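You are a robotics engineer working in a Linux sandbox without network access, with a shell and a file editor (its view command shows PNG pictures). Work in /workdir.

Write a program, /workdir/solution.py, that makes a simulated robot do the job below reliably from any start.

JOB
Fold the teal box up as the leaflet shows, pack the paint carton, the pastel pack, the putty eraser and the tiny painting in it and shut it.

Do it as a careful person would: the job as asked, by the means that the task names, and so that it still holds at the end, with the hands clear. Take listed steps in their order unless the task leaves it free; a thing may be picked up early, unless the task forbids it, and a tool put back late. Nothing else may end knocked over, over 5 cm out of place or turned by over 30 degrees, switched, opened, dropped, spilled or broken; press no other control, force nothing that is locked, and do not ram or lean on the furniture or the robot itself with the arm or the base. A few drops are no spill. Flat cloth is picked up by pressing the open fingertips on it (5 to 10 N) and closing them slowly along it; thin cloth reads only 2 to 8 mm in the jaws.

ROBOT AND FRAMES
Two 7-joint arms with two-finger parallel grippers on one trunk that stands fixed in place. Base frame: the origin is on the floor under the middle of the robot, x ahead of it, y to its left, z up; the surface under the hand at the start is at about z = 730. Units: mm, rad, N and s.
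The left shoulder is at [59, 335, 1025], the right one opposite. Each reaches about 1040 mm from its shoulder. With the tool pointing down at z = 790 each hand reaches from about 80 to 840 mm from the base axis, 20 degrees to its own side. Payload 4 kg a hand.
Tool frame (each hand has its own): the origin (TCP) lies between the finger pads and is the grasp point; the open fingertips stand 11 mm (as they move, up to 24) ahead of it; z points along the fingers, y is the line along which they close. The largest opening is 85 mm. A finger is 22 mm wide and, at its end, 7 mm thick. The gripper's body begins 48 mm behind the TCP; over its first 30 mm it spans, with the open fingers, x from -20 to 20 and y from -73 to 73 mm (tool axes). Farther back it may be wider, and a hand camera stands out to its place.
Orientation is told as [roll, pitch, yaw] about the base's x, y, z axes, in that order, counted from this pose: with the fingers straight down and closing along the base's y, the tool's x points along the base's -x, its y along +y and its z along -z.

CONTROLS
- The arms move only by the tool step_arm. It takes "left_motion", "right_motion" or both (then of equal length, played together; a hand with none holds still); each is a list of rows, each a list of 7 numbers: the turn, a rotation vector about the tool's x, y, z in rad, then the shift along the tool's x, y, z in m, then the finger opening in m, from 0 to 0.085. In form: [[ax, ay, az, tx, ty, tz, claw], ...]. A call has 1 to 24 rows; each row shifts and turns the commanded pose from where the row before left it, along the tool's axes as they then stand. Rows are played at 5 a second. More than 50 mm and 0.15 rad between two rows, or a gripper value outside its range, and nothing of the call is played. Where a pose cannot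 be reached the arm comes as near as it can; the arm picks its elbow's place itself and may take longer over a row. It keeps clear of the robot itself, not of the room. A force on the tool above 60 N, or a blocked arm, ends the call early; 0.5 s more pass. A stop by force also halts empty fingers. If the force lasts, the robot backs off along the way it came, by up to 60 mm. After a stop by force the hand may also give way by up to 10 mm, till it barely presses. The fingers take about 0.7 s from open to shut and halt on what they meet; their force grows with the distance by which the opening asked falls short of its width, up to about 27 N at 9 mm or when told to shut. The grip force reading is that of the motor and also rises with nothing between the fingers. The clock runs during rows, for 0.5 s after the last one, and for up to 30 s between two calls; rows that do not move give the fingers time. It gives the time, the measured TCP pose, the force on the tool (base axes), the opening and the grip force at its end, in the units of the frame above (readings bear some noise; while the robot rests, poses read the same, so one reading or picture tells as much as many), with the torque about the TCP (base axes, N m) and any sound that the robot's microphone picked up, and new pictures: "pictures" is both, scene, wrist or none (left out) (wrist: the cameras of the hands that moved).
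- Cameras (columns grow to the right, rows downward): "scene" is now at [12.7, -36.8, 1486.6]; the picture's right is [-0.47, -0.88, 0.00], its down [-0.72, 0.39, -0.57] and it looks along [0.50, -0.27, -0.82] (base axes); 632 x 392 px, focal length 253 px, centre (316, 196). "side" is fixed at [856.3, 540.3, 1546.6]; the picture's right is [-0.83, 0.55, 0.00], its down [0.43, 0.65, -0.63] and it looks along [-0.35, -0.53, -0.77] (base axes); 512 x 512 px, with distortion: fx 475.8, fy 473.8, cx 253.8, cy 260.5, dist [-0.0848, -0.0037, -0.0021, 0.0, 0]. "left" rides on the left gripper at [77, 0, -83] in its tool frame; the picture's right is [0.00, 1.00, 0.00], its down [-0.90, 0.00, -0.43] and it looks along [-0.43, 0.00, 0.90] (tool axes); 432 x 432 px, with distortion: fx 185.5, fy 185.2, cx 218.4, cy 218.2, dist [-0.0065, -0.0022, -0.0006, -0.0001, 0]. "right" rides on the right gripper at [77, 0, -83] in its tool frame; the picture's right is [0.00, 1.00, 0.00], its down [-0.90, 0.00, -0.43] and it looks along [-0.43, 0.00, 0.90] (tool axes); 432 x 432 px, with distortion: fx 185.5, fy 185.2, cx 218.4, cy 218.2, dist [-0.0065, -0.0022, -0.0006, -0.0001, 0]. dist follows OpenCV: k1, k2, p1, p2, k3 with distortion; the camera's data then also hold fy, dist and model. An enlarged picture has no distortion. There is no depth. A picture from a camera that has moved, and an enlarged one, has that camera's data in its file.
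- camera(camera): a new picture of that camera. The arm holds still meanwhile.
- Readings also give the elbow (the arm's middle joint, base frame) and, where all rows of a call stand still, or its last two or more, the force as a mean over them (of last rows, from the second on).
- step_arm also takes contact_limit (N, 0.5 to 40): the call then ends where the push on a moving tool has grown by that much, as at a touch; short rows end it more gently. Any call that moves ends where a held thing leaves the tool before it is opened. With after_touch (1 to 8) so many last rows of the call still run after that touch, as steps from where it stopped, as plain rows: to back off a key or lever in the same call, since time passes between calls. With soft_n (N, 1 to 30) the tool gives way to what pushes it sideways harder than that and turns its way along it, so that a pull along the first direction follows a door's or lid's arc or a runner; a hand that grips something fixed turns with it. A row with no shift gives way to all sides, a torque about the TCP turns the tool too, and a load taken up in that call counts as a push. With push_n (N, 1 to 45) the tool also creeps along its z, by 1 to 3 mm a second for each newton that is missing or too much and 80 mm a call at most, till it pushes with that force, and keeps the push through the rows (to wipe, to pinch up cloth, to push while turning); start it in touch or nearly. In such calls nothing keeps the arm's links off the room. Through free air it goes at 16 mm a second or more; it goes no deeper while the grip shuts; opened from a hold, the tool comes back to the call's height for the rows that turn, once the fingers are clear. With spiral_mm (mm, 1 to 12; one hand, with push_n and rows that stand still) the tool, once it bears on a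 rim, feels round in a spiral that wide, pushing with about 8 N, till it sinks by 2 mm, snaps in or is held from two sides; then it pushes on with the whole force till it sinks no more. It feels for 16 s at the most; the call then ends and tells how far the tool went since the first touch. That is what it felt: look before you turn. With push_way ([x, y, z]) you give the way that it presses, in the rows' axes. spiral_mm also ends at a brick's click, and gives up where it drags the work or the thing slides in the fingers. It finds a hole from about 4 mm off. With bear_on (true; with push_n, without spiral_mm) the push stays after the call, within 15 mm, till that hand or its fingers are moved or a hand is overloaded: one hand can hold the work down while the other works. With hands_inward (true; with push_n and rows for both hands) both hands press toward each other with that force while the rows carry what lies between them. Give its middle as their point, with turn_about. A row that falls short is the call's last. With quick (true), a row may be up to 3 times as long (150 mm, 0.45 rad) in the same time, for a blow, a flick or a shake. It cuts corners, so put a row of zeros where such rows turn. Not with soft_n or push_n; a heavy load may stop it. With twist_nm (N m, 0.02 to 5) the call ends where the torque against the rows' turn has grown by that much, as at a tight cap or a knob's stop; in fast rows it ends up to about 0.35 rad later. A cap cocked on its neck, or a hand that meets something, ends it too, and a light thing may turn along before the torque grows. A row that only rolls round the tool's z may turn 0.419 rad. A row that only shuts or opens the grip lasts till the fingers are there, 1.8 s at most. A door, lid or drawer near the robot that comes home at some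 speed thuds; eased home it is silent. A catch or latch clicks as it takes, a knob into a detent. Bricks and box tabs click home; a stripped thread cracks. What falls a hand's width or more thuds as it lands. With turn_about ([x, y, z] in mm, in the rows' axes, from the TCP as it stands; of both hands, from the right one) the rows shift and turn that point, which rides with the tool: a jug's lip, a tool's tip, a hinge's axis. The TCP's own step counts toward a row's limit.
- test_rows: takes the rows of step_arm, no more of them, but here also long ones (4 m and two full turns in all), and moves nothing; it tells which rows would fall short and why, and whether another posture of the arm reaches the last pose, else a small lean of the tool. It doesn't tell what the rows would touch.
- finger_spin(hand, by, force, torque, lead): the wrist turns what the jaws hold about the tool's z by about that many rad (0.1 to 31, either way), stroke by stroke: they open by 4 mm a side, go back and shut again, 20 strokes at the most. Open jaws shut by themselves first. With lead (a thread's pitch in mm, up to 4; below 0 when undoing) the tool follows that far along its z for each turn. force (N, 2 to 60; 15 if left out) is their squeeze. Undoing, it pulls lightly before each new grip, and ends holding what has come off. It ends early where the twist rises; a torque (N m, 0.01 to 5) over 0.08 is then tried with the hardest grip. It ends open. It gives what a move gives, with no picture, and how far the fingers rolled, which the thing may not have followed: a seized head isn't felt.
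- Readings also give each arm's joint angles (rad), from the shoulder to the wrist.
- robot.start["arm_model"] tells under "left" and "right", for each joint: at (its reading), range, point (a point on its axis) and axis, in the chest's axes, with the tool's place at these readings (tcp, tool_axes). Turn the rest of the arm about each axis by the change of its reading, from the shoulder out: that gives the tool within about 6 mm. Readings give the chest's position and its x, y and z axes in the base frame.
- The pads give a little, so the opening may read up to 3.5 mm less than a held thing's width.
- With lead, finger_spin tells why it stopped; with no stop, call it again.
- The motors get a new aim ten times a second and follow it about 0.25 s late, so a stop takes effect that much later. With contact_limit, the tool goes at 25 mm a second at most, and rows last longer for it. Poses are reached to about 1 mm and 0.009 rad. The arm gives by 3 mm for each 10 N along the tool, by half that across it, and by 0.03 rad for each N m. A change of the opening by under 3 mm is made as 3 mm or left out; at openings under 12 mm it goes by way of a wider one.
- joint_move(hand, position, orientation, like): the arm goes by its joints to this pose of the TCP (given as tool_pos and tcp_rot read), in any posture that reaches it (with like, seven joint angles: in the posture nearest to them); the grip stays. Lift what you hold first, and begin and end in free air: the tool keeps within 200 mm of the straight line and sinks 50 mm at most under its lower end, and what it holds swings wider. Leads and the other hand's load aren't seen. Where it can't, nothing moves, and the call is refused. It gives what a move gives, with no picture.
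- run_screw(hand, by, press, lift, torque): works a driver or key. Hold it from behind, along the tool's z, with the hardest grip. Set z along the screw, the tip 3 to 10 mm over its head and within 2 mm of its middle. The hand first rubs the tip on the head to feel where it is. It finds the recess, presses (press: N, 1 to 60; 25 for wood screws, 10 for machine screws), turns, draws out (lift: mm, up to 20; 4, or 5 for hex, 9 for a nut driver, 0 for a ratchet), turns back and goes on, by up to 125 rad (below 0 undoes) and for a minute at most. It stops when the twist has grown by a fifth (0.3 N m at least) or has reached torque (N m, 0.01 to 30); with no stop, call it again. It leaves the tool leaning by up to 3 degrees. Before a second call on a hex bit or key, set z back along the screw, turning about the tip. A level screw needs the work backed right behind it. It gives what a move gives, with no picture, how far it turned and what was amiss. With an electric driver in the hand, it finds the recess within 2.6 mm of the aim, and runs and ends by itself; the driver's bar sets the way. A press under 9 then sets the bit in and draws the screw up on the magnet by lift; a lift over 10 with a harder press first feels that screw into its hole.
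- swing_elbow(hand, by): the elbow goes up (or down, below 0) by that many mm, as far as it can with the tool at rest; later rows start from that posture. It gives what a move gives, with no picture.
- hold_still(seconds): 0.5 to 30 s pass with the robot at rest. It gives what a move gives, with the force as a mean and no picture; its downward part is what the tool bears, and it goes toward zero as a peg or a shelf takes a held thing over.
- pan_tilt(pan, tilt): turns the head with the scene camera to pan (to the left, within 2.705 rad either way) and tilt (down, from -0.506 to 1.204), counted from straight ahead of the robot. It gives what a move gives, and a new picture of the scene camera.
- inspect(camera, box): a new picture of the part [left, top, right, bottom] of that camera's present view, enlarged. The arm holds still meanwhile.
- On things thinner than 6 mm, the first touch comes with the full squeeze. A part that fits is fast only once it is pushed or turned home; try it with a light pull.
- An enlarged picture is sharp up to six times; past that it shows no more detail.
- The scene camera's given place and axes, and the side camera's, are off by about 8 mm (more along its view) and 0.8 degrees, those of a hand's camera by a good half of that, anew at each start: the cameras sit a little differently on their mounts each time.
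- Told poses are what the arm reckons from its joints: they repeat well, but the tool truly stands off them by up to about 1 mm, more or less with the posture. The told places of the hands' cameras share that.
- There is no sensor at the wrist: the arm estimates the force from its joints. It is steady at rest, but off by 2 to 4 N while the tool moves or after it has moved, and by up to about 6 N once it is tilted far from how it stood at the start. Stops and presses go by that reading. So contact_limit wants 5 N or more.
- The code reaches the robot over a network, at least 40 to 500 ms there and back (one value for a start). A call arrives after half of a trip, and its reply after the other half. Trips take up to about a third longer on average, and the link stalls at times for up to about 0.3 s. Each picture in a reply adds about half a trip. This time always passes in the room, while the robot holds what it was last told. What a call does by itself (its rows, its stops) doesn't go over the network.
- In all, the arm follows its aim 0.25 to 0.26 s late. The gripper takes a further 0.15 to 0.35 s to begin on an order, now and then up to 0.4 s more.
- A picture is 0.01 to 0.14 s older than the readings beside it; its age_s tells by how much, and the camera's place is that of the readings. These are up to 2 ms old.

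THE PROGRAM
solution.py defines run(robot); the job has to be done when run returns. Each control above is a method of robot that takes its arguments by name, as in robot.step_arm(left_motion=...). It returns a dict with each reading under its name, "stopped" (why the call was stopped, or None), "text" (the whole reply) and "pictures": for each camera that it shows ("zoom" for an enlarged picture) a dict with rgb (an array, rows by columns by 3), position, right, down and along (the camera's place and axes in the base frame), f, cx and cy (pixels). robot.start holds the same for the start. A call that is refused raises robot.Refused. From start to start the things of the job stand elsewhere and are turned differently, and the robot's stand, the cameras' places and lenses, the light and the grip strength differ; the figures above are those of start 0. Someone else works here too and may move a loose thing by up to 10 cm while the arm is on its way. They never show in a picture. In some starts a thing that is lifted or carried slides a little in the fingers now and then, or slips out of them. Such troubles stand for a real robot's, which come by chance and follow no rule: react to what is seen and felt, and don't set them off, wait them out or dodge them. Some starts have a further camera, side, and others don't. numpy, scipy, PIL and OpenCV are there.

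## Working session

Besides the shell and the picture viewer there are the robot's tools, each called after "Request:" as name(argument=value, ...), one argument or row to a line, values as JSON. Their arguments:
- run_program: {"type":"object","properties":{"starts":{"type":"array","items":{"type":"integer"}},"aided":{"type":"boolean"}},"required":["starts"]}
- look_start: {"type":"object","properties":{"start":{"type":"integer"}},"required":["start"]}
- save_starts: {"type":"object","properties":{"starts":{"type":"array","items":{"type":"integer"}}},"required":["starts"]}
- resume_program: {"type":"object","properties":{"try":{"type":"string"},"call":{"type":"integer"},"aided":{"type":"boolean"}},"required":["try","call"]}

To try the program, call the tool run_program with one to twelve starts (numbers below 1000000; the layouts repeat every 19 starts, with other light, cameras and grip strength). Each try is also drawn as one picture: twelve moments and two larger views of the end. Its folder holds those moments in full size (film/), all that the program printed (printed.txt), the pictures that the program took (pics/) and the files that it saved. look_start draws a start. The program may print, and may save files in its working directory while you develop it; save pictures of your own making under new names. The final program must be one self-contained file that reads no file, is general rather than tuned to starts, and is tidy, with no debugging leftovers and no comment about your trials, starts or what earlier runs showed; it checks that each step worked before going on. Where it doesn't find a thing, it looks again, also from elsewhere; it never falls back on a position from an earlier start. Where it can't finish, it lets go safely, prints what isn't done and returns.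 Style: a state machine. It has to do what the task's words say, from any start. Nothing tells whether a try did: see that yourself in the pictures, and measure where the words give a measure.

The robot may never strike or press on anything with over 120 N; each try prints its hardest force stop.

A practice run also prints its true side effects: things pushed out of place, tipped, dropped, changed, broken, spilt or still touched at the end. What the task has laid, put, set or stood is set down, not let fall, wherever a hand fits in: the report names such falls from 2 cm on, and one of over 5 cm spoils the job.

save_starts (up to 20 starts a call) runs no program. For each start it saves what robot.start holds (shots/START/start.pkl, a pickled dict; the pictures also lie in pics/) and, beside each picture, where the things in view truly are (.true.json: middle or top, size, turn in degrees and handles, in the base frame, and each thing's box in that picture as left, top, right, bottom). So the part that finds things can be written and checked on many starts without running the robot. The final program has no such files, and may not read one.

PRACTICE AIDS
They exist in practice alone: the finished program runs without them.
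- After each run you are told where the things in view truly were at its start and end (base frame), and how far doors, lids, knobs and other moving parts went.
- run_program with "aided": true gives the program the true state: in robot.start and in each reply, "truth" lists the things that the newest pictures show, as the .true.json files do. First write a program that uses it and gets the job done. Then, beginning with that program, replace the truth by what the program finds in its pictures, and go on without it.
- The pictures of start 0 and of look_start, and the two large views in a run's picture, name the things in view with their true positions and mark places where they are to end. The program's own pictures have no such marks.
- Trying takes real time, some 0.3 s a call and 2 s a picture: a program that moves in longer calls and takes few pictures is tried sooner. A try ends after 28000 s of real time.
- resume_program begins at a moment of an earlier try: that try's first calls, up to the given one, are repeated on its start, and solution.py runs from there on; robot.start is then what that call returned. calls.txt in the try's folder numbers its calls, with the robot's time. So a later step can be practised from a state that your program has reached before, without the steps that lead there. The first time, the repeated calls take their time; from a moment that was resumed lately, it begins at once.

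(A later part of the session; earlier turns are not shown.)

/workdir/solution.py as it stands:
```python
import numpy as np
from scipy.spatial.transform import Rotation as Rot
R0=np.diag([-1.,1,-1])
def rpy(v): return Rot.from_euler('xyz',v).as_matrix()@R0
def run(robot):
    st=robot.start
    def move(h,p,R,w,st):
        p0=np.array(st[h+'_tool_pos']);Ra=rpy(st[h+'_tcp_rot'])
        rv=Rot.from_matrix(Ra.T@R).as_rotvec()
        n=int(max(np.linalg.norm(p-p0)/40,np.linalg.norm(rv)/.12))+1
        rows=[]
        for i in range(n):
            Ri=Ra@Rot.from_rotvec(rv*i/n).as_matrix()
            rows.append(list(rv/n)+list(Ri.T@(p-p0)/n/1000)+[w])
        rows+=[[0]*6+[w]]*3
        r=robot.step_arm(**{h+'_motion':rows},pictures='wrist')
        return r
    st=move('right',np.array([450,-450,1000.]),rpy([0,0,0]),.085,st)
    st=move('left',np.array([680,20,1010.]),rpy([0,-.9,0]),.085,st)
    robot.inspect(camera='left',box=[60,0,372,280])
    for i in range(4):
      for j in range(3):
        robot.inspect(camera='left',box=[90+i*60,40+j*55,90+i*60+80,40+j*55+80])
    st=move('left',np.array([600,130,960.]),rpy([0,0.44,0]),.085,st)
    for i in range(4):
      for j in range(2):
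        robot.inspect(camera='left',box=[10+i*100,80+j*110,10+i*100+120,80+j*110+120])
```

View /workdir/pics/all.png

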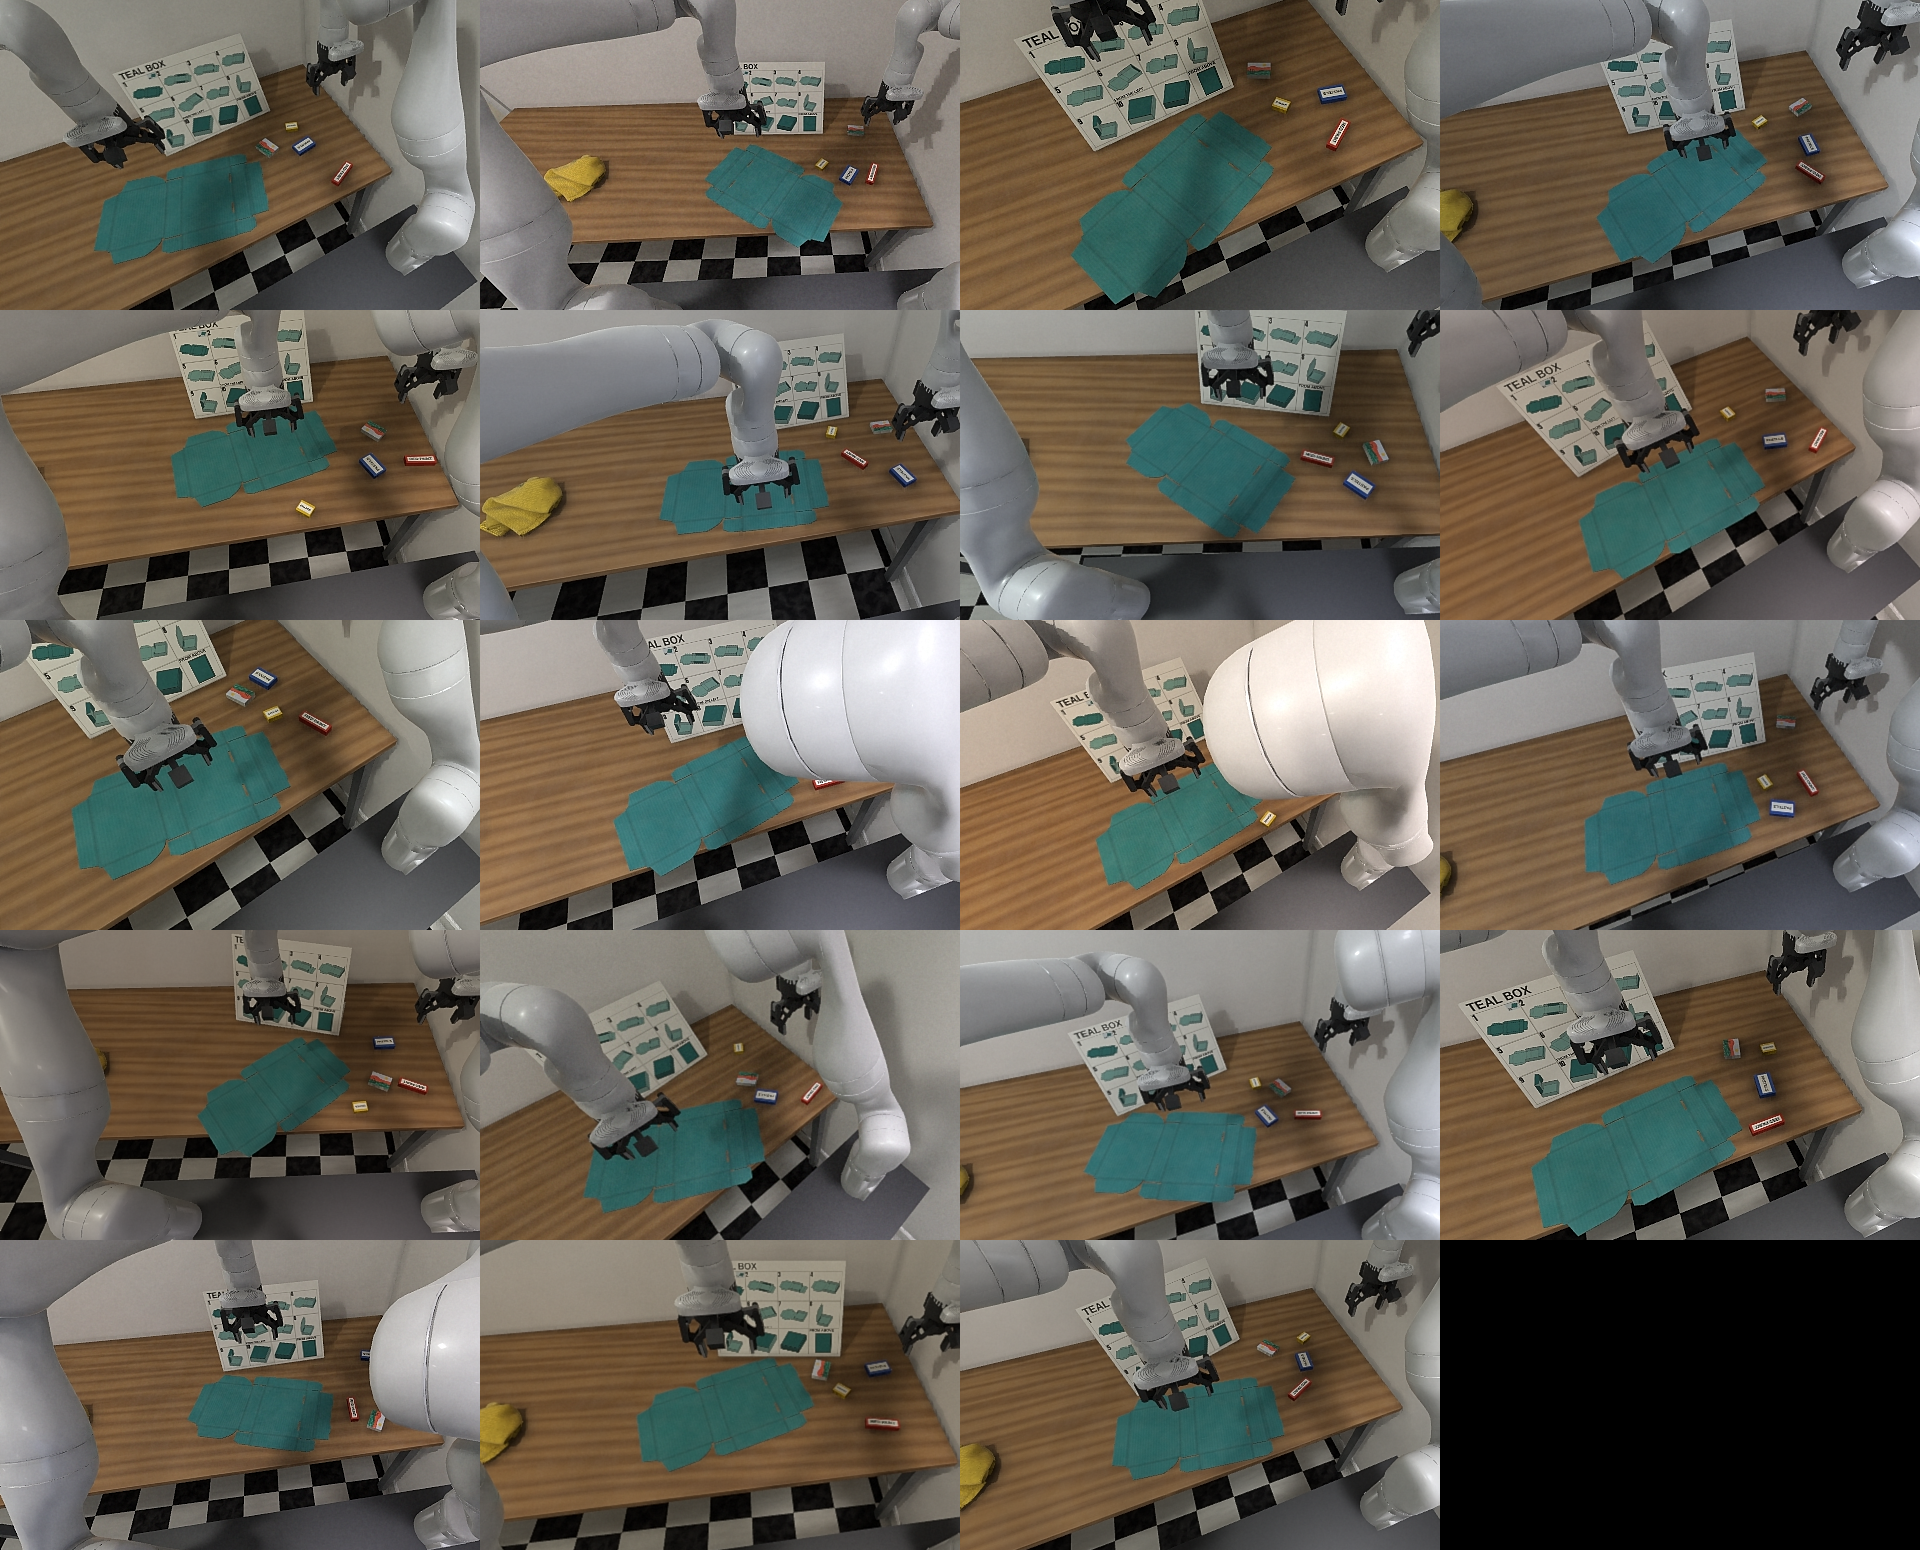

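```bash
cd /workdir; mkdir -p dev; cat > dev/lib0.py <<'E'
import numpy as np, cv2, json, pickle
from scipy.spatial.transform import Rotation as Rot
np.set_printoptions(precision=1,suppress=True,linewidth=200)
R0=np.diag([-1.,1,-1])
def rpy(v): return Rot.from_euler('xyz',v).as_matrix()@R0
def rot(ax,deg): 
    ax=np.array(ax,float); return Rot.from_rotvec(ax/np.linalg.norm(ax)*np.radians(deg)).as_matrix()
X,Y,Z=np.eye(3)
def A(*a): return np.array(a,float)
def frame(z,x):
    z=np.array(z,float);z/=np.linalg.norm(z);x=np.array(x,float);x=x-z*(x@z);x/=np.linalg.norm(x)
    return np.stack([x,np.cross(z,x),z],1)
class Rig:
    def __init__(s,robot):
        s.r=robot;s.st=robot.start;s.cmd={};s.w={}
        for h in('left','right'):
            s.sync(h);s.w[h]=0 if s.st[h+'_width']<3 else min(85,s.st[h+'_width'])
    def pose(s,h): return np.array(s.st[h+'_tool_pos'],float),rpy(s.st[h+'_tcp_rot'])
    def sync(s,h): s.cmd[h]=s.pose(h)
    def force(s,h): return np.array(s.st[h+'_wrist_force'])
    def play(s,paths,step=40,turn=.13,settle=0,**kw):
        """paths: hand -> list of (p,R,w)"""
        hs=list(paths);n=len(paths[hs[0]]);rows={h:[] for h in hs};ends={h:[] for h in hs}
        cur={h:s.cmd[h]+(s.w[h],) for h in hs}
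        for i in range(n):
            k=1
            for h in hs:
                p,R,w=paths[h][i]
                k=max(k,int(np.ceil(max(np.linalg.norm(p-cur[h][0])/step,Rot.from_matrix(cur[h][1].T@R).magnitude()/turn)-1e-6)))
            for h in hs:
                p,R,w=paths[h][i];p0,Ra,w0=cur[h];w=w0 if w is None else w
                rv=Rot.from_matrix(Ra.T@R).as_rotvec()
                for j in range(k):
                    Ri=Ra@Rot.from_rotvec(rv*j/k).as_matrix()
                    rows[h].append([float(x) for x in list(rv/k)+list(Ri.T@(p-p0)/k/1000)+[w/1000]])
                    ends[h].append((p0+(p-p0)*(j+1)/k,Ra@Rot.from_rotvec(rv*(j+1)/k).as_matrix()))
                cur[h]=(np.array(p,float),R,w)
        for h in hs:
            rows[h]+=[[0]*6+[cur[h][2]/1000]]*settle;ends[h]+=[ends[h][-1]]*settle
        N=len(rows[hs[0]])
        for i in range(0,N,24):
            s.st=s.r.step_arm(**{h+'_motion':rows[h][i:i+24] for h in hs},**kw)
            for h in hs:
                s.cmd[h]=ends[h][min(i+24,N)-1];s.w[h]=rows[h][min(i+24,N)-1][6]*1000
            if s.st['stopped'] or 'push_n' in kw or 'soft_n' in kw:
                for h in hs: s.sync(h)
            if s.st['stopped']:
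                print('  STOP',s.st['stopped']);break
        return s.st
    def go(s,h,p,R=None,w=None,**kw):
        return s.play({h:[(np.array(p,float),s.cmd[h][1] if R is None else R,w)]},**kw)
    def rel(s,h,d,w=None,**kw): return s.go(h,s.cmd[h][0]+np.array(d,float),None,w,**kw)
    def show(s,h,tag=''):
        p,R=s.pose(h)
        print(tag,h,'t',s.st['time'],'p',p,'cmd-p',s.cmd[h][0]-p,'rot err',np.degrees(Rot.from_matrix(R@s.cmd[h][1].T).as_rotvec()),'F',s.force(h),'w',s.st[h+'_width'])
    def truth(s,cams=('side','scene'),tag=''):
        th={}
        for c in cams:
            r=s.r.camera(camera=c)
            t=r['truth']
            for x in (t['things'] if isinstance(t,dict) else t): th[x['name']]=x
        print(tag,'t',r['time'],'box',th['teal box']['centre'],th['teal box']['yaw'],th['teal box']['tilt'],{n[9:]:x['now'] for n,x in th.items() if 'now' in x and abs(x['now'])>.5})
        return th
E
cat > dev/e1.py <<'E'
def run(robot):
    g=Rig(robot)
    print(type(robot.start['truth']),str(robot.start['truth'])[:300])
    g.go('left',[450,150,930],R0,0,settle=4);g.show('left')
    # right camera looks at left hand from -y
    Rl=frame([0,np.sin(np.radians(64.5)),-np.cos(np.radians(64.5))],[0,0,-1])
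    Rl=frame([0,np.sin(np.radians(115.5)),-np.cos(np.radians(115.5))],[0,0,1])
    Rl=frame([0,np.sin(np.radians(64.5)),-np.cos(np.radians(64.5))],[0,0,-1])
    g.go('right',[450,-130,1000],Rl,85,settle=4,pictures='both');g.show('right')
    robot.inspect(camera='right',box=[116,116,316,316])
    g.go('left',[450,150,930],rot(Z,-90)@R0,0,settle=4);g.show('left')
    robot.inspect(camera='right',box=[116,116,316,316])
    robot.camera(camera='right')
    g.go('left',[450,150,930],rot(Z,-90)@R0,85,settle=6);g.show('left')
    robot.inspect(camera='right',box=[116,116,316,316])
    g.go('left',[450,150,930],rot(Z,-90)@R0,40,settle=6);g.show('left')
    robot.inspect(camera='right',box=[116,116,316,316])
    g.go('right',[450,-330,1000],R0,0);
    g.go('left',[500,105,770],R0,0,settle=3);g.show('left')
    for i in range(8):
        g.rel('left',[0,0,-2.5],settle=3);g.show('left')
    for i in range(3):
        g.rel('left',[0,0,0],settle=3);g.show('left')
    g.rel('left',[0,0,10],settle=3);g.show('left')
    g.rel('left',[0,0,-20],contact_limit=6);g.show('left');print(g.st['text'])
    g.rel('left',[0,0,0],settle=3);g.show('left')
    g.rel('left',[0,0,10],settle=3);g.show('left')
    g.truth()
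E
cat dev/lib0.py dev/e1.py > solution.py
```

```text
(no output)
```

Request:
run_program(
  starts=[0],
  aided=true,
)

```text
start 0: the program crashed; ended at 50 s after 29 calls; force stops 0; side effects: none; picture: runs/005_start0/film.png
truly, at the start (base frame, mm): teal box middle [501.0, 105.0, 731.0], turned -13.0 degrees; paint carton middle [368.0, -324.0, 740.0], turned 117.0 degrees; teal box inside top [501.0, 107.0, 733.0], turned -13.0 degrees; pastel pack middle [537.0, -263.0, 739.0], turned 101.0 degrees; putty eraser middle [642.0, -262.0, 738.0], turned -108.0 degrees; tiny painting middle [593.0, -140.0, 738.0], turned -158.0 degrees; teal box back wall middle [524.0, 208.0, 731.0], turned to -0.0 degrees (shut 90.0, open 0.0); teal box right back ear middle [646.0, 181.0, 731.0], turned to 0.0 degrees (shut 90.0, open 0.0); teal box left back ear middle [401.0, 235.0, 731.0], turned to 0.0 degrees (shut 90.0, open 0.0); teal box lid middle [546.0, 307.0, 731.0], turned to 0.0 degrees (shut 90.0, open 0.0); teal box right side middle [624.0, 78.0, 731.0], turned to 0.0 degrees (shut 90.0, open 0.0); teal box left side middle [378.0, 132.0, 731.0], turned to 0.0 degrees (shut 90.0, open 0.0); teal box front wall middle [478.0, 2.0, 731.0], turned to -0.0 degrees (shut 90.0, open 0.0); teal box right lid wing middle [659.0, 285.0, 731.0], turned to 0.0 degrees (shut 90.0, open 0.0); teal box left lid wing middle [434.0, 335.0, 731.0], turned to 0.0 degrees (shut 90.0, open 0.0); teal box wall top middle [472.0, -25.0, 731.0], turned to -0.0 degrees (shut 90.0, open 0.0)
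truly, at the end (base frame, mm): teal box middle [501.0, 105.0, 731.0], turned -13.0 degrees; paint carton middle [368.0, -324.0, 740.0], turned 117.0 degrees; teal box inside top [502.0, 107.0, 733.0], turned -13.0 degrees; pastel pack middle [537.0, -263.0, 739.0], turned 101.0 degrees; putty eraser middle [642.0, -262.0, 738.0], turned -108.0 degrees; tiny painting middle [593.0, -140.0, 738.0], turned -158.0 degrees; teal box back wall middle [524.0, 208.0, 732.0], turned to 0.0 degrees (shut 90.0, open 0.0); teal box front wall middle [478.0, 2.0, 732.0], turned to 0.0 degrees (shut 90.0, open 0.0); teal box left side middle [378.0, 132.0, 732.0], turned to 0.0 degrees (shut 90.0, open 0.0); teal box right side middle [624.0, 78.0, 732.0], turned to 0.0 degrees (shut 90.0, open 0.0); teal box wall top middle [472.0, -25.0, 732.0], turned to -0.0 degrees (shut 90.0, open 0.0); teal box inner wall middle [466.0, -51.0, 732.0], turned to -0.0 degrees (shut 90.0, open 0.0); teal box left back ear middle [402.0, 235.0, 732.0], turned to 0.0 degrees (shut 90.0, open 0.0); teal box left front ear middle [355.0, 28.0, 732.0], turned to -0.0 degrees (shut 90.0, open 0.0); teal box right back ear middle [646.0, 181.0, 732.0], turned to 0.0 degrees (shut 90.0, open 0.0); teal box right front ear middle [600.0, -27.0, 732.0], turned to -0.0 degrees (shut 90.0, open 0.0)
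truly, parts that move: teal box back wall turns from 90 (shut) to 0 (open) degrees: -0 at the start, -0 to -0 on the way, 0 at the end; teal box right back ear turns from 90 (shut) to 0 (open) degrees: 0 at the start, 0 to 0 on the way, 0 at the end; teal box left back ear turns from 90 (shut) to 0 (open) degrees: 0 at the start, 0 to 0 on the way, 0 at the end; teal box lid turns from 90 (shut) to 0 (open) degrees: 0 at the start, 0 to 0 on the way, 0 at the end; teal box right side turns from 90 (shut) to 0 (open) degrees: 0 at the start, 0 to 0 on the way, 0 at the end; teal box left side turns from 90 (shut) to 0 (open) degrees: 0 at the start, 0 to 0 on the way, 0 at the end; teal box front wall turns from 90 (shut) to 0 (open) degrees: -0 at the start, -0 to -0 on the way, 0 at the end; teal box right lid wing turns from 90 (shut) to 0 (open) degrees: 0 at the start, 0 to 0 on the way, 0 at the end
  -0.3  1.3] F [-2.5  0.8 13.7] w 0.0
 left t 40.5 p [500.4 105.9 756.4] cmd-p [-0.4 -0.9 -6.4] rot err [ 0.  -0.3  1.3] F [-2.8  1.  13.6] w 0.0
 left t 42.0 p [500.4 105.9 756.4] cmd-p [-0.4 -0.9 -6.4] rot err [ 0.  -0.3  1.3] F [-2.8  0.8 13.5] w 0.0
 left t 43.6 p [500.4 105.9 756.4] cmd-p [-0.4 -0.9 -6.4] rot err [ 0.  -0.3  1.3] F [-2.9  0.7 13.5] w 0.0
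 left t 45.1 p [499.7 106.  759.8] cmd-p [ 0.3 -1.   0.2] rot err [ 0.  -0.3  1.3] F [-0.1 -0.5  0.9] w 0.0
  STOP stopped in row 1 (left hand): the force on the tool changed by as much as was asked; the commanded pose now lies on the row's line, as far along as the tool got
 left t 46.5 p [499.7 105.8 756.7] cmd-p [0. 0. 0.] rot err [0. 0. 0.] F [-0.8  0.1  2.2] w 0.0
time: 46.5
left_tool_pos: [499.7, 105.8, 756.7]
left_tcp_rot: [0.0, -0.004, 0.023]
left_wrist_force: [-0.8, 0.1, 2.2]
left_wrist_torque: [0.07, 0.03, -0.09]
left_width: 0.0
left_gripper_force: 17.0
left_joint angles: [-0.187, 1.477, -1.545, 1.663, 1.484, 1.536, 1.646]
left_elbow: [469.0, 419.0, 1071.0]
right_tool_pos: [449.7, -330.1, 1000.5]
right_tcp_rot: [0.002, -0.002, -0.002]
right_wrist_force: [0.6, 1.1, 1.6]
right_wrist_torque: [-0.27, 0.04, -0.28]
right_width: 0.0
right_gripper_force: 21.7
right_joint angles: [0.691, 0.307, 0.915, 1.758, -0.262, 1.203, -2.85]
right_elbow: [166.8, -252.1, 1424.1]
left joints allow a turn about the tool's z of: [1.396, -6.283]
chest position: [-0.1, -0.0, 1024.6]
chest axes: [[1.0, 0.0, 0.0], [0.0, 1.0, 0.0], [0.0, 0.0, 1.0]]
head pan, tilt: [-0.492, 0.963]
stopped in row 1 (left hand): the force on the tool changed by as much as was asked; the commanded pose now lies on the row's line, as far along as the tool got
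 left t 48.0 p [499.8 105.8 756.7] cmd-p [-0.1  0.   0. ] rot err [ 0.  -0.1  0. ] F [-0.7 -0.1  1.8] w 0.0
 left t 49.5 p [500.1 105.9 766.7] cmd-p [-0.4 -0.1  0. ] rot err [ 0.  -0.1  0. ] F [ 0.1 -0.8  0.6] w 0.0
Traceback (most recent call last):
  File "solution.py", line 91, in run
    g.truth()
    ~~~~~~~^^
  File "solution.py", line 62, in truth
    print(tag,'t',r['time'],'box',th['teal box']['centre'],th['teal box']['yaw'],th['teal box']['tilt'],{n[9:]:x['now'] for n,x in th.items() if 'now' in x and abs(x['now'])>.5})
                  ~^^^^^^^^
KeyError: 'time'
```

```bash
cd /workdir; head -22 runs/005_start0/printed.txt; ls runs/005_start0/pics/*.png; cat > mont.py <<'E'
import sys,cv2,numpy as np,glob
# mont.py out ncols gain files...
out,n,gain=sys.argv[1],int(sys.argv[2]),float(sys.argv[3]);fs=sys.argv[4:]
ims=[]
for f in fs:
    im=cv2.convertScaleAbs(cv2.imread(f),alpha=gain);cv2.putText(im,f.split('/')[-1][:-4],(3,14),0,.5,(0,255,255),1);ims.append(im)
H=max(i.shape[0] for i in ims);W=max(i.shape[1] for i in ims)
ims=[cv2.copyMakeBorder(i,0,H-i.shape[0],0,W-i.shape[1],0) for i in ims]
while len(ims)%n: ims.append(ims[0]*0)
cv2.imwrite(out,np.vstack([np.hstack(ims[i:i+n]) for i in range(0,len(ims),n)]))
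E
python3 mont.py pics/m.png 3 1.6 runs/005_start0/pics/0*_zoom.png runs/005_start0/pics/00[1-9]_right.png
```

```text
<class 'list'> [{'name': 'teal box', 'centre': [501.0, 105.0, 731.0], 'size': [203.0, 163.0, 3.0], 'yaw': -13.0, 'tilt': 0, 'foot_top_z': [730.0, 733.0]}, {'name': 'paint carton', 'centre': [368.0, -324.0, 740.0], 'size': [95.0, 28.0, 20.0], 'yaw': 117.0, 'tilt': 0, 'foot_top_z': [730.0, 750.0]}, {'name': 'teal bo
 left t 2.0 p [449.9 149.6 930.4] cmd-p [ 0.1  0.4 -0.4] rot err [ 0.2 -0.1  0.2] F [ 0.1 -0.6  1.2] w 0.0
 right t 6.6 p [ 449.8 -129.9 1000. ] cmd-p [ 0.2 -0.1  0. ] rot err [ 0.   0.1 -0.2] F [0.6 0.2 2.1] w 85.2
 left t 11.5 p [448.5 149.3 929.8] cmd-p [1.5 0.7 0.2] rot err [-0.2 -0.3  1.5] F [-0.1 -0.4  0.2] w 0.0
 left t 15.3 p [448.6 149.3 929.8] cmd-p [1.4 0.7 0.2] rot err [-0.2 -0.3  1.5] F [-0.2 -0.2  0.2] w 85.2
 left t 18.5 p [448.6 149.4 929.8] cmd-p [1.4 0.6 0.2] rot err [-0.2 -0.3  1.5] F [-0.2 -0.3  0.4] w 40.0
 left t 26.5 p [500.3 105.9 770. ] cmd-p [-0.3 -0.9  0. ] rot err [ 0.  -0.3  1.3] F [-1.6 -1.1  2.2] w 0.0
 left t 28.1 p [500.3 105.9 768.1] cmd-p [-0.3 -0.9 -0.6] rot err [ 0.  -0.3  1.3] F [-1.3 -1.3  2.8] w 0.0
 left t 29.6 p [500.4 105.8 764.8] cmd-p [-0.4 -0.8  0.2] rot err [ 0.  -0.3  1.3] F [-0.6 -1.3  2.9] w 0.0
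 left t 31.2 p [500.4 105.8 762.9] cmd-p [-0.4 -0.8 -0.4] rot err [ 0.  -0.3  1.3] F [-0.4 -1.1  3.2] w 0.0
 left t 32.7 p [500.4 105.8 760.1] cmd-p [-0.4 -0.8 -0.1] rot err [ 0.  -0.3  1.3] F [-0.5 -1.5  2.5] w 0.0
 left t 34.2 p [500.  105.9 757.7] cmd-p [ 0.  -0.9 -0.2] rot err [ 0.  -0.3  1.3] F [-0.1 -0.9  1.9] w 0.0
 left t 35.8 p [500.4 105.9 756.6] cmd-p [-0.4 -0.9 -1.6] rot err [ 0.  -0.3  1.3] F [-0.7 -0.7  4.6] w 0.0
 left t 37.4 p [500.4 105.9 756.5] cmd-p [-0.4 -0.9 -4. ] rot err [ 0.  -0.3  1.3] F [-1.9  0.3  9.9] w 0.0
 left t 38.9 p [500.4 105.9 756.4] cmd-p [-0.4 -0.9 -6.4] rot err [ 0.  -0.3  1.3] F [-2.5  0.8 13.7] w 0.0
 left t 40.5 p [500.4 105.9 756.4] cmd-p [-0.4 -0.9 -6.4] rot err [ 0.  -0.3  1.3] F [-2.8  1.  13.6] w 0.0
 left t 42.0 p [500.4 105.9 756.4] cmd-p [-0.4 -0.9 -6.4] rot err [ 0.  -0.3  1.3] F [-2.8  0.8 13.5] w 0.0
 left t 43.6 p [500.4 105.9 756.4] cmd-p [-0.4 -0.9 -6.4] rot err [ 0.  -0.3  1.3] F [-2.9  0.7 13.5] w 0.0
 left t 45.1 p [499.7 106.  759.8] cmd-p [ 0.3 -1.   0.2] rot err [ 0.  -0.3  1.3] F [-0.1 -0.5  0.9] w 0.0
  STOP stopped in row 1 (left hand): the force on the tool changed by as much as was asked; the commanded pose now lies on the row's line, as far along as the tool got
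 left t 46.5 p [499.7 105.8 756.7] cmd-p [0. 0. 0.] rot err [0. 0. 0.] F [-0.8  0.1  2.2] w 0.0
time: 46.5
runs/005_start0/pics/000_left.png
runs/005_start0/pics/000_right.png
runs/005_start0/pics/000_scene.png
runs/005_start0/pics/000_side.png
runs/005_start0/pics/002_right.png
runs/005_start0/pics/002_scene.png
runs/005_start0/pics/003_zoom.png
runs/005_start0/pics/005_zoom.png
runs/005_start0/pics/007_right.png
runs/005_start0/pics/009_zoom.png
runs/005_start0/pics/012_zoom.png
runs/005_start0/pics/034_side.png
runs/005_start0/pics/035_scene.png
```

View /workdir/pics/m.png

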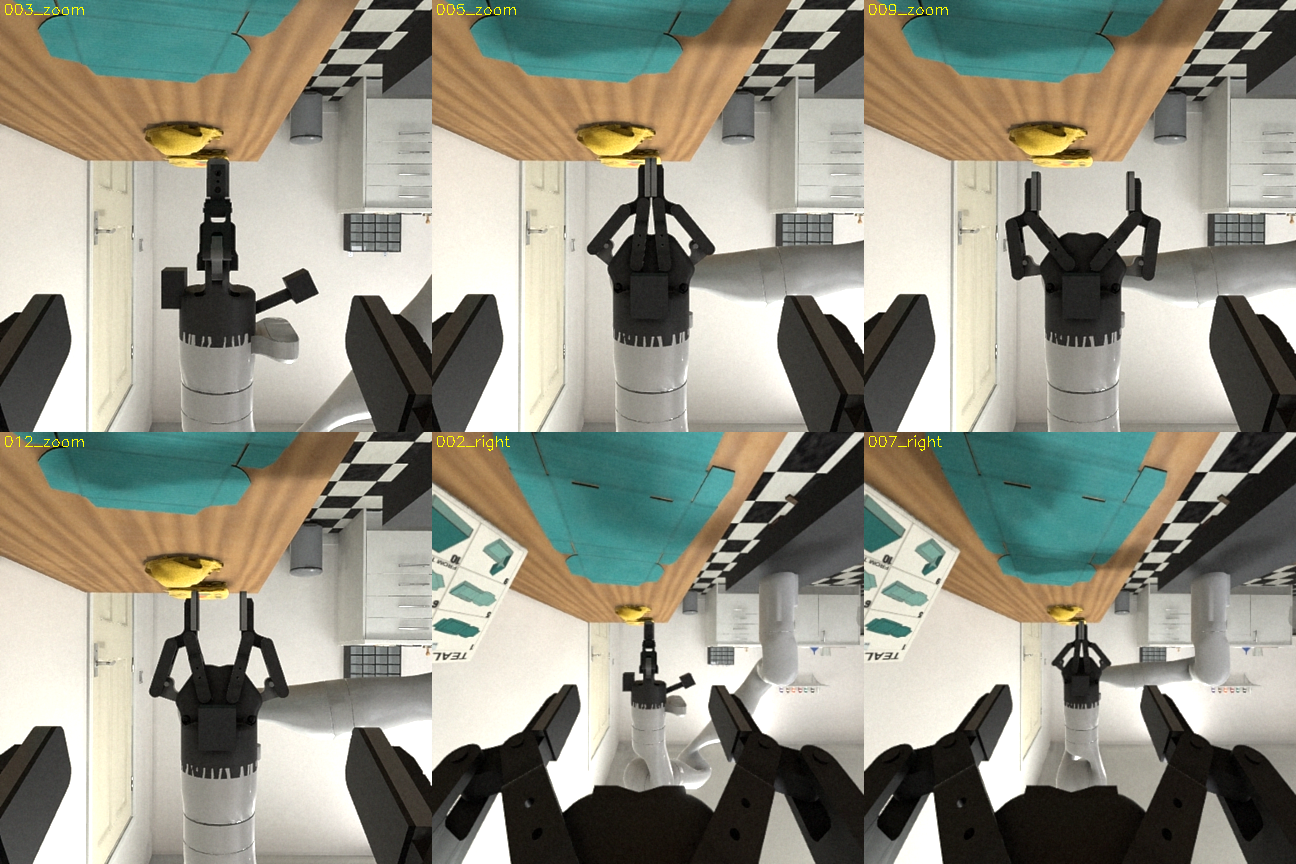

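```bash
cd /workdir; python3 - <<'E'
s=open('dev/lib0.py').read()
s=s.replace("print(tag,'t',r['time'],","print(tag,'t',s.st['time'],")
s=s.replace("            if s.st['stopped'] or 'push_n'","            for l in s.st['text'].split('\\n'):\n                if not l.startswith(('time','left_','right_','chest','head','left joints','right joints','stopped')): print('  NOTE',l)\n            if s.st['stopped'] or 'push_n'")
s=s.replace("cams=('side','scene')","cams=('side',)")
s+='''
class Box:
    def __init__(s,c,yaw): s.c=A(c[0],c[1],730);s.yaw=yaw;s.R=rot(Z,yaw)
    def p(s,u,v,z=0): return s.c+s.R@A(u,v,z)
    def inv(s,p): return s.R.T@(np.array(p)-s.c)
    def tip(s,t,R,w=0,off=(0,0,24)):
        """TCP pose for point off of the tool at box point t, R in box axes"""
        Rw=s.R@R; return (s.p(*t)-Rw@A(*off),Rw,w)
def down(yaw): return rot(Z,yaw)@R0
'''
open('dev/lib0.py','w').write(s)
E
cat > dev/e2.py <<'E'
def run(robot):
    g=Rig(robot);B=Box((501,105),-12.6)
    g.play({'left':[B.tip((60,50,30),down(180-60))],'right':[B.tip((-170,-150,100),down(0))]})
    g.play({'left':[B.tip((60,50,-4),down(180-60))]},step=10,settle=2);g.show('left')
    off=(-11,0,24)
    g.play({'right':[B.tip((-158,0,10),down(0),0,off)]},settle=2)
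    g.rel('right',[0,0,-14],contact_limit=5);g.show('right')
    z0=g.pose('right')[0][2]-24-730;print('z0',z0)
    g.play({'right':[B.tip((-153,0,z0),down(0),0,off)]},settle=2);g.show('right')
    for u in (-151,-150,-149,-148):
        g.play({'right':[B.tip((u,0,z0),down(0),0,off)]},settle=2);g.show('right')
    for a in (3,6,10,15,20,30,40,50,60):
        r=48.3-2-a*.03
        g.play({'right':[B.tip((-101.5-r*np.cos(np.radians(a)),0,z0+44*np.sin(np.radians(a))),down(0),0,off)]},step=2,settle=2);g.show('right')
        g.truth(tag=str(a))
    for u,z in ((-110,36),(-103,36)):
        g.play({'right':[B.tip((u,0,z),down(0),0,off)]},step=4,settle=2);g.show('right')
        g.truth(tag=str(u))
    g.play({'right':[B.tip((-170,0,36),down(0),0,off)]},step=10,settle=2);g.show('right')
    for i in range(4):
        g.truth();g.st=robot.hold_still(seconds=10)
E
cat dev/lib0.py dev/e2.py > solution.py
```

```text
(no output)
```

Request:
run_program(
  starts=[0],
  aided=true,
)

```text
start 0: the program ran to its end; ended at 90 s after 40 calls; force stops 0; side effects: set box is still touched; picture: runs/006_start0/film.png
truly, at the start (base frame, mm): teal box middle [501.0, 105.0, 731.0], turned -13.0 degrees; paint carton middle [368.0, -324.0, 740.0], turned 117.0 degrees; teal box inside top [501.0, 107.0, 733.0], turned -13.0 degrees; pastel pack middle [537.0, -263.0, 739.0], turned 101.0 degrees; putty eraser middle [642.0, -262.0, 738.0], turned -108.0 degrees; tiny painting middle [593.0, -140.0, 738.0], turned -158.0 degrees; teal box back wall middle [524.0, 208.0, 731.0], turned to -0.0 degrees (shut 90.0, open 0.0); teal box right back ear middle [646.0, 181.0, 731.0], turned to 0.0 degrees (shut 90.0, open 0.0); teal box left back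 ear middle [401.0, 235.0, 731.0], turned to 0.0 degrees (shut 90.0, open 0.0); teal box lid middle [546.0, 307.0, 731.0], turned to 0.0 degrees (shut 90.0, open 0.0); teal box right side middle [624.0, 78.0, 731.0], turned to 0.0 degrees (shut 90.0, open 0.0); teal box left side middle [378.0, 132.0, 731.0], turned to 0.0 degrees (shut 90.0, open 0.0); teal box front wall middle [478.0, 2.0, 731.0], turned to -0.0 degrees (shut 90.0, open 0.0); teal box right lid wing middle [659.0, 285.0, 731.0], turned to 0.0 degrees (shut 90.0, open 0.0); teal box left lid wing middle [434.0, 335.0, 731.0], turned to 0.0 degrees (shut 90.0, open 0.0); teal box wall top middle [472.0, -25.0, 731.0], turned to -0.0 degrees (shut 90.0, open 0.0)
truly, at the end (base frame, mm): teal box middle [502.0, 105.0, 731.0], turned -13.0 degrees; paint carton middle [368.0, -324.0, 740.0], turned 117.0 degrees; teal box inside top [503.0, 106.0, 733.0], turned -13.0 degrees; pastel pack middle [537.0, -263.0, 739.0], turned 101.0 degrees; putty eraser middle [642.0, -262.0, 738.0], turned -108.0 degrees; tiny painting middle [593.0, -140.0, 738.0], turned -158.0 degrees; teal box right side middle [625.0, 77.0, 732.0], turned to 0.1 degrees (shut 90.0, open 0.0); teal box back wall middle [525.0, 208.0, 731.0], turned to 0.1 degrees (shut 90.0, open 0.0); teal box right back ear middle [647.0, 180.0, 732.0], turned to 0.1 degrees (shut 90.0, open 0.0); teal box left front ear middle [356.0, 27.0, 732.0], turned to -0.0 degrees (shut 90.0, open 0.0); teal box front wall middle [479.0, 1.0, 732.0], turned to -0.0 degrees (shut 90.0, open 0.0); teal box lid middle [547.0, 306.0, 732.0], turned to -0.0 degrees (shut 90.0, open 0.0); teal box right lid wing middle [660.0, 284.0, 731.0], turned to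 0.0 degrees (shut 90.0, open 0.0); teal box right front ear middle [601.0, -28.0, 732.0], turned to -0.0 degrees (shut 90.0, open 0.0); teal box wall top middle [473.0, -25.0, 732.0], turned to -0.0 degrees (shut 90.0, open 0.0); teal box left side middle [379.0, 132.0, 732.0], turned to 0.0 degrees (shut 90.0, open 0.0)
truly, parts that move: teal box back wall turns from 90 (shut) to 0 (open) degrees: -0 at the start, -0 to 0.1 on the way, 0.1 at the end; teal box right back ear turns from 90 (shut) to 0 (open) degrees: 0 at the start, 0 to 0.1 on the way, 0.1 at the end; teal box left back ear turns from 90 (shut) to 0 (open) degrees: 0 at the start, 0 to 0 on the way, 0 at the end; teal box lid turns from 90 (shut) to 0 (open) degrees: 0 at the start, -0.1 to 0 on the way, -0 at the end; teal box right side turns from 90 (shut) to 0 (open) degrees: 0 at the start, 0 to 0.1 on the way, 0.1 at the end; teal box left side turns from 90 (shut) to 0 (open) degrees: 0 at the start, 0 to 0 on the way, 0 at the end; teal box front wall turns from 90 (shut) to 0 (open) degrees: -0 at the start, -0 to -0 on the way, -0 at the end; teal box right lid wing turns from 90 (shut) to 0 (open) degrees: 0 at the start, 0 to 0 on the way, 0 at the end
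 [0.7 1.5 0.1] w 0.0
 right t 11.3 p [311.7   6.9 912.3] cmd-p [ 31.2 133.4 -81.1] rot err [ 0.2 -0.   0.1] F [0.7 0.9 0.9] w 0.0
 right t 12.7 p [312.9   7.4 912.7] cmd-p [ 31.  132.7 -81.5] rot err [ 0.2 -0.   0.1] F [0.4 1.3 1.3] w 0.0
 right t 14.0 p [313.4   6.8 912.9] cmd-p [ 31.5 133.1 -81.7] rot err [ 0.2 -0.   0.1] F [0.3 1.2 0.8] w 0.0
 right t 15.3 p [315.    6.6 912.8] cmd-p [ 30.8 133.1 -81.6] rot err [ 0.2 -0.   0.1] F [-0.5  2.1  0. ] w 0.0
 right t 16.9 p [315.8   6.2 915.1] cmd-p [ 30.4 133.4 -81.6] rot err [ 0.2 -0.   0.1] F [-1.6  2.1  0.5] w 0.0
3 t 16.9 box [501.0, 105.0, 731.0] -13.0 0 {}
 right t 18.8 p [315.3   6.1 917.2] cmd-p [ 31.1 133.4 -81.4] rot err [ 0.2 -0.   0.1] F [-0.5  1.8  0. ] w 0.0
6 t 18.8 box [501.0, 105.0, 731.0] -13.0 0 {}
 right t 20.7 p [316.5   5.9 919.8] cmd-p [ 30.5 133.5 -81. ] rot err [ 0.2 -0.   0.1] F [0.3 2.1 0. ] w 0.0
10 t 20.7 box [501.0, 105.0, 731.0] -13.0 0 {}
 right t 22.6 p [317.2   5.6 923.9] cmd-p [ 30.8 133.6 -81.3] rot err [ 0.2 -0.   0.1] F [-1.2  2.1  0.7] w 0.0
15 t 22.6 box [502.0, 105.0, 731.0] -13.0 0 {}
 right t 25.2 p [318.3   5.7 927.2] cmd-p [ 31.  133.2 -81. ] rot err [ 0.2 -0.   0.1] F [-0.7  1.1  0.6] w 0.0
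20 t 25.2 box [502.0, 105.0, 731.0] -13.0 0 {}
 right t 27.6 p [322.5   4.2 934.1] cmd-p [ 30.3 133.9 -80.9] rot err [ 0.2 -0.   0.6] F [-0.8  1.5 -0.4] w 0.0
30 t 27.6 box [502.0, 105.0, 731.0] -13.0 0 {}
 right t 29.9 p [326.7   3.5 940.9] cmd-p [ 30.8 133.6 -81.4] rot err [ 0.2 -0.   0.6] F [-0.1  1.7  0.4] w 0.0
40 t 29.9 box [502.0, 105.0, 731.0] -13.0 0 {}
 right t 32.2 p [332.5   2.6 945.5] cmd-p [ 30.6 133.2 -80.6] rot err [ 0.2 -0.   0.6] F [ 0.1  0.8 -0.4] w 0.0
50 t 32.2 box [502.0, 105.0, 731.0] -13.0 0 {}
 right t 34.5 p [338.7   1.5 950.6] cmd-p [ 30.8 132.9 -81.3] rot err [ 0.2 -0.   0.6] F [-1.8  3.3  0.5] w 0.0
60 t 34.5 box [502.0, 105.0, 731.0] -13.0 0 {}
 right t 40.2 p [353.5  -0.9 871.2] cmd-p [ 29.4 132.3 -81.2] rot err [ 0.2 -0.   0.1] F [-1.5  1.2  2.7] w 0.0
-110 t 40.2 box [502.0, 105.0, 731.0] -13.0 0 {}
 right t 42.1 p [359.7  -2.1 870.8] cmd-p [ 30.  132.  -80.8] rot err [ 0.2 -0.   0.1] F [-2.4  1.7  0.9] w 0.0
-103 t 42.1 box [502.0, 105.0, 731.0] -13.0 0 {}
 right t 45.1 p [294.2  10.1 871.1] cmd-p [ 30.2 134.4 -81.1] rot err [ 0.3 -0.2  0.6] F [ 0.4  0.5 -0.3] w 0.0
 t 45.1 box [502.0, 105.0, 731.0] -13.0 0 {}
 t 56.2 box [502.0, 105.0, 731.0] -13.0 0 {}
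 t 67.3 box [502.0, 105.0, 731.0] -13.0 0 {}
 t 78.5 box [502.0, 105.0, 731.0] -13.0 0 {}
```

```bash
cd /workdir; cat runs/006_start0/printed.txt
```

```text
 left t 5.7 p [570.4 140.4 756.5] cmd-p [ 0.1  0.3 -6.5] rot err [-0.1 -0.   0. ] F [-4.5  2.1 13.7] w 0.0
  NOTE right hand out of reach, approached as far as the arm can: row 1 (row 1: joint 6, 7 at its end (1 is at the shoulder); short by 18.0 mm and 0.0 rad)
 right t 8.2 p [305.2   8.9 831.2] cmd-p [ 30.9 133.  -81.2] rot err [ 0.2 -0.   0.1] F [0.6 0.8 1.5] w 0.0
z0 77.20000000000005
 right t 9.9 p [310.3   7.6 912.3] cmd-p [ 30.6 133.2 -81.1] rot err [ 0.2 -0.   0.1] F [0.7 1.5 0.1] w 0.0
 right t 11.3 p [311.7   6.9 912.3] cmd-p [ 31.2 133.4 -81.1] rot err [ 0.2 -0.   0.1] F [0.7 0.9 0.9] w 0.0
 right t 12.7 p [312.9   7.4 912.7] cmd-p [ 31.  132.7 -81.5] rot err [ 0.2 -0.   0.1] F [0.4 1.3 1.3] w 0.0
 right t 14.0 p [313.4   6.8 912.9] cmd-p [ 31.5 133.1 -81.7] rot err [ 0.2 -0.   0.1] F [0.3 1.2 0.8] w 0.0
 right t 15.3 p [315.    6.6 912.8] cmd-p [ 30.8 133.1 -81.6] rot err [ 0.2 -0.   0.1] F [-0.5  2.1  0. ] w 0.0
 right t 16.9 p [315.8   6.2 915.1] cmd-p [ 30.4 133.4 -81.6] rot err [ 0.2 -0.   0.1] F [-1.6  2.1  0.5] w 0.0
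3 t 16.9 box [501.0, 105.0, 731.0] -13.0 0 {}
 right t 18.8 p [315.3   6.1 917.2] cmd-p [ 31.1 133.4 -81.4] rot err [ 0.2 -0.   0.1] F [-0.5  1.8  0. ] w 0.0
6 t 18.8 box [501.0, 105.0, 731.0] -13.0 0 {}
 right t 20.7 p [316.5   5.9 919.8] cmd-p [ 30.5 133.5 -81. ] rot err [ 0.2 -0.   0.1] F [0.3 2.1 0. ] w 0.0
10 t 20.7 box [501.0, 105.0, 731.0] -13.0 0 {}
 right t 22.6 p [317.2   5.6 923.9] cmd-p [ 30.8 133.6 -81.3] rot err [ 0.2 -0.   0.1] F [-1.2  2.1  0.7] w 0.0
15 t 22.6 box [502.0, 105.0, 731.0] -13.0 0 {}
 right t 25.2 p [318.3   5.7 927.2] cmd-p [ 31.  133.2 -81. ] rot err [ 0.2 -0.   0.1] F [-0.7  1.1  0.6] w 0.0
20 t 25.2 box [502.0, 105.0, 731.0] -13.0 0 {}
 right t 27.6 p [322.5   4.2 934.1] cmd-p [ 30.3 133.9 -80.9] rot err [ 0.2 -0.   0.6] F [-0.8  1.5 -0.4] w 0.0
30 t 27.6 box [502.0, 105.0, 731.0] -13.0 0 {}
 right t 29.9 p [326.7   3.5 940.9] cmd-p [ 30.8 133.6 -81.4] rot err [ 0.2 -0.   0.6] F [-0.1  1.7  0.4] w 0.0
40 t 29.9 box [502.0, 105.0, 731.0] -13.0 0 {}
 right t 32.2 p [332.5   2.6 945.5] cmd-p [ 30.6 133.2 -80.6] rot err [ 0.2 -0.   0.6] F [ 0.1  0.8 -0.4] w 0.0
50 t 32.2 box [502.0, 105.0, 731.0] -13.0 0 {}
 right t 34.5 p [338.7   1.5 950.6] cmd-p [ 30.8 132.9 -81.3] rot err [ 0.2 -0.   0.6] F [-1.8  3.3  0.5] w 0.0
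60 t 34.5 box [502.0, 105.0, 731.0] -13.0 0 {}
 right t 40.2 p [353.5  -0.9 871.2] cmd-p [ 29.4 132.3 -81.2] rot err [ 0.2 -0.   0.1] F [-1.5  1.2  2.7] w 0.0
-110 t 40.2 box [502.0, 105.0, 731.0] -13.0 0 {}
 right t 42.1 p [359.7  -2.1 870.8] cmd-p [ 30.  132.  -80.8] rot err [ 0.2 -0.   0.1] F [-2.4  1.7  0.9] w 0.0
-103 t 42.1 box [502.0, 105.0, 731.0] -13.0 0 {}
 right t 45.1 p [294.2  10.1 871.1] cmd-p [ 30.2 134.4 -81.1] rot err [ 0.3 -0.2  0.6] F [ 0.4  0.5 -0.3] w 0.0
 t 45.1 box [502.0, 105.0, 731.0] -13.0 0 {}
 t 56.2 box [502.0, 105.0, 731.0] -13.0 0 {}
 t 67.3 box [502.0, 105.0, 731.0] -13.0 0 {}
 t 78.5 box [502.0, 105.0, 731.0] -13.0 0 {}
```

```bash
cd /workdir; python3 - <<'E'
s=open('dev/lib0.py').read()
s=s.replace("print('  NOTE',l)\n","print('  NOTE',l)\n            if 'out of reach' in s.st['text']: raise RuntimeError('reach')\n")
open('dev/lib0.py','w').write(s)
E
cat > dev/e2.py <<'E'
def run(robot):
    g=Rig(robot);B=Box((501,105),-12.6)
    H,P='right','left'
    g.play({H:[B.tip((60,-150,100),down(120))],P:[B.tip((-170,20,100),down(0))]})
    g.play({H:[B.tip((60,-40,20),down(120))]})
    g.play({H:[B.tip((60,-40,-4),down(120))]},step=10,settle=2);g.show(H)
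    off=(-11,0,24)
    g.play({P:[B.tip((-158,0,10),down(0),0,off)]},settle=2)
    g.rel(P,[0,0,-14],contact_limit=5);g.show(P)
    z0=g.pose(P)[0][2]-24-730;print('z0',z0)
    g.play({P:[B.tip((-153,0,z0),down(0),0,off)]},settle=2);g.show(P)
    for u in (-151,-150,-149,-148):
        g.play({P:[B.tip((u,0,z0),down(0),0,off)]},settle=2);g.show(P)
    for a in (3,6,10,15,20,30,40,50,60):
        r=48.3-2-a*.03
        g.play({P:[B.tip((-101.5-r*np.cos(np.radians(a)),0,z0+44*np.sin(np.radians(a))),down(0),0,off)]},step=2,settle=2);g.show(P)
        g.truth(tag=str(a))
    for u,z in ((-110,36),(-103,36)):
        g.play({P:[B.tip((u,0,z),down(0),0,off)]},step=4,settle=2);g.show(P)
        g.truth(tag=str(u))
    g.play({P:[B.tip((-170,0,36),down(0),0,off)]},step=10,settle=2);g.show(P)
    for i in range(4):
        g.truth();g.st=robot.hold_still(seconds=10)
E
cat dev/lib0.py dev/e2.py > solution.py
```

```text
(no output)
```

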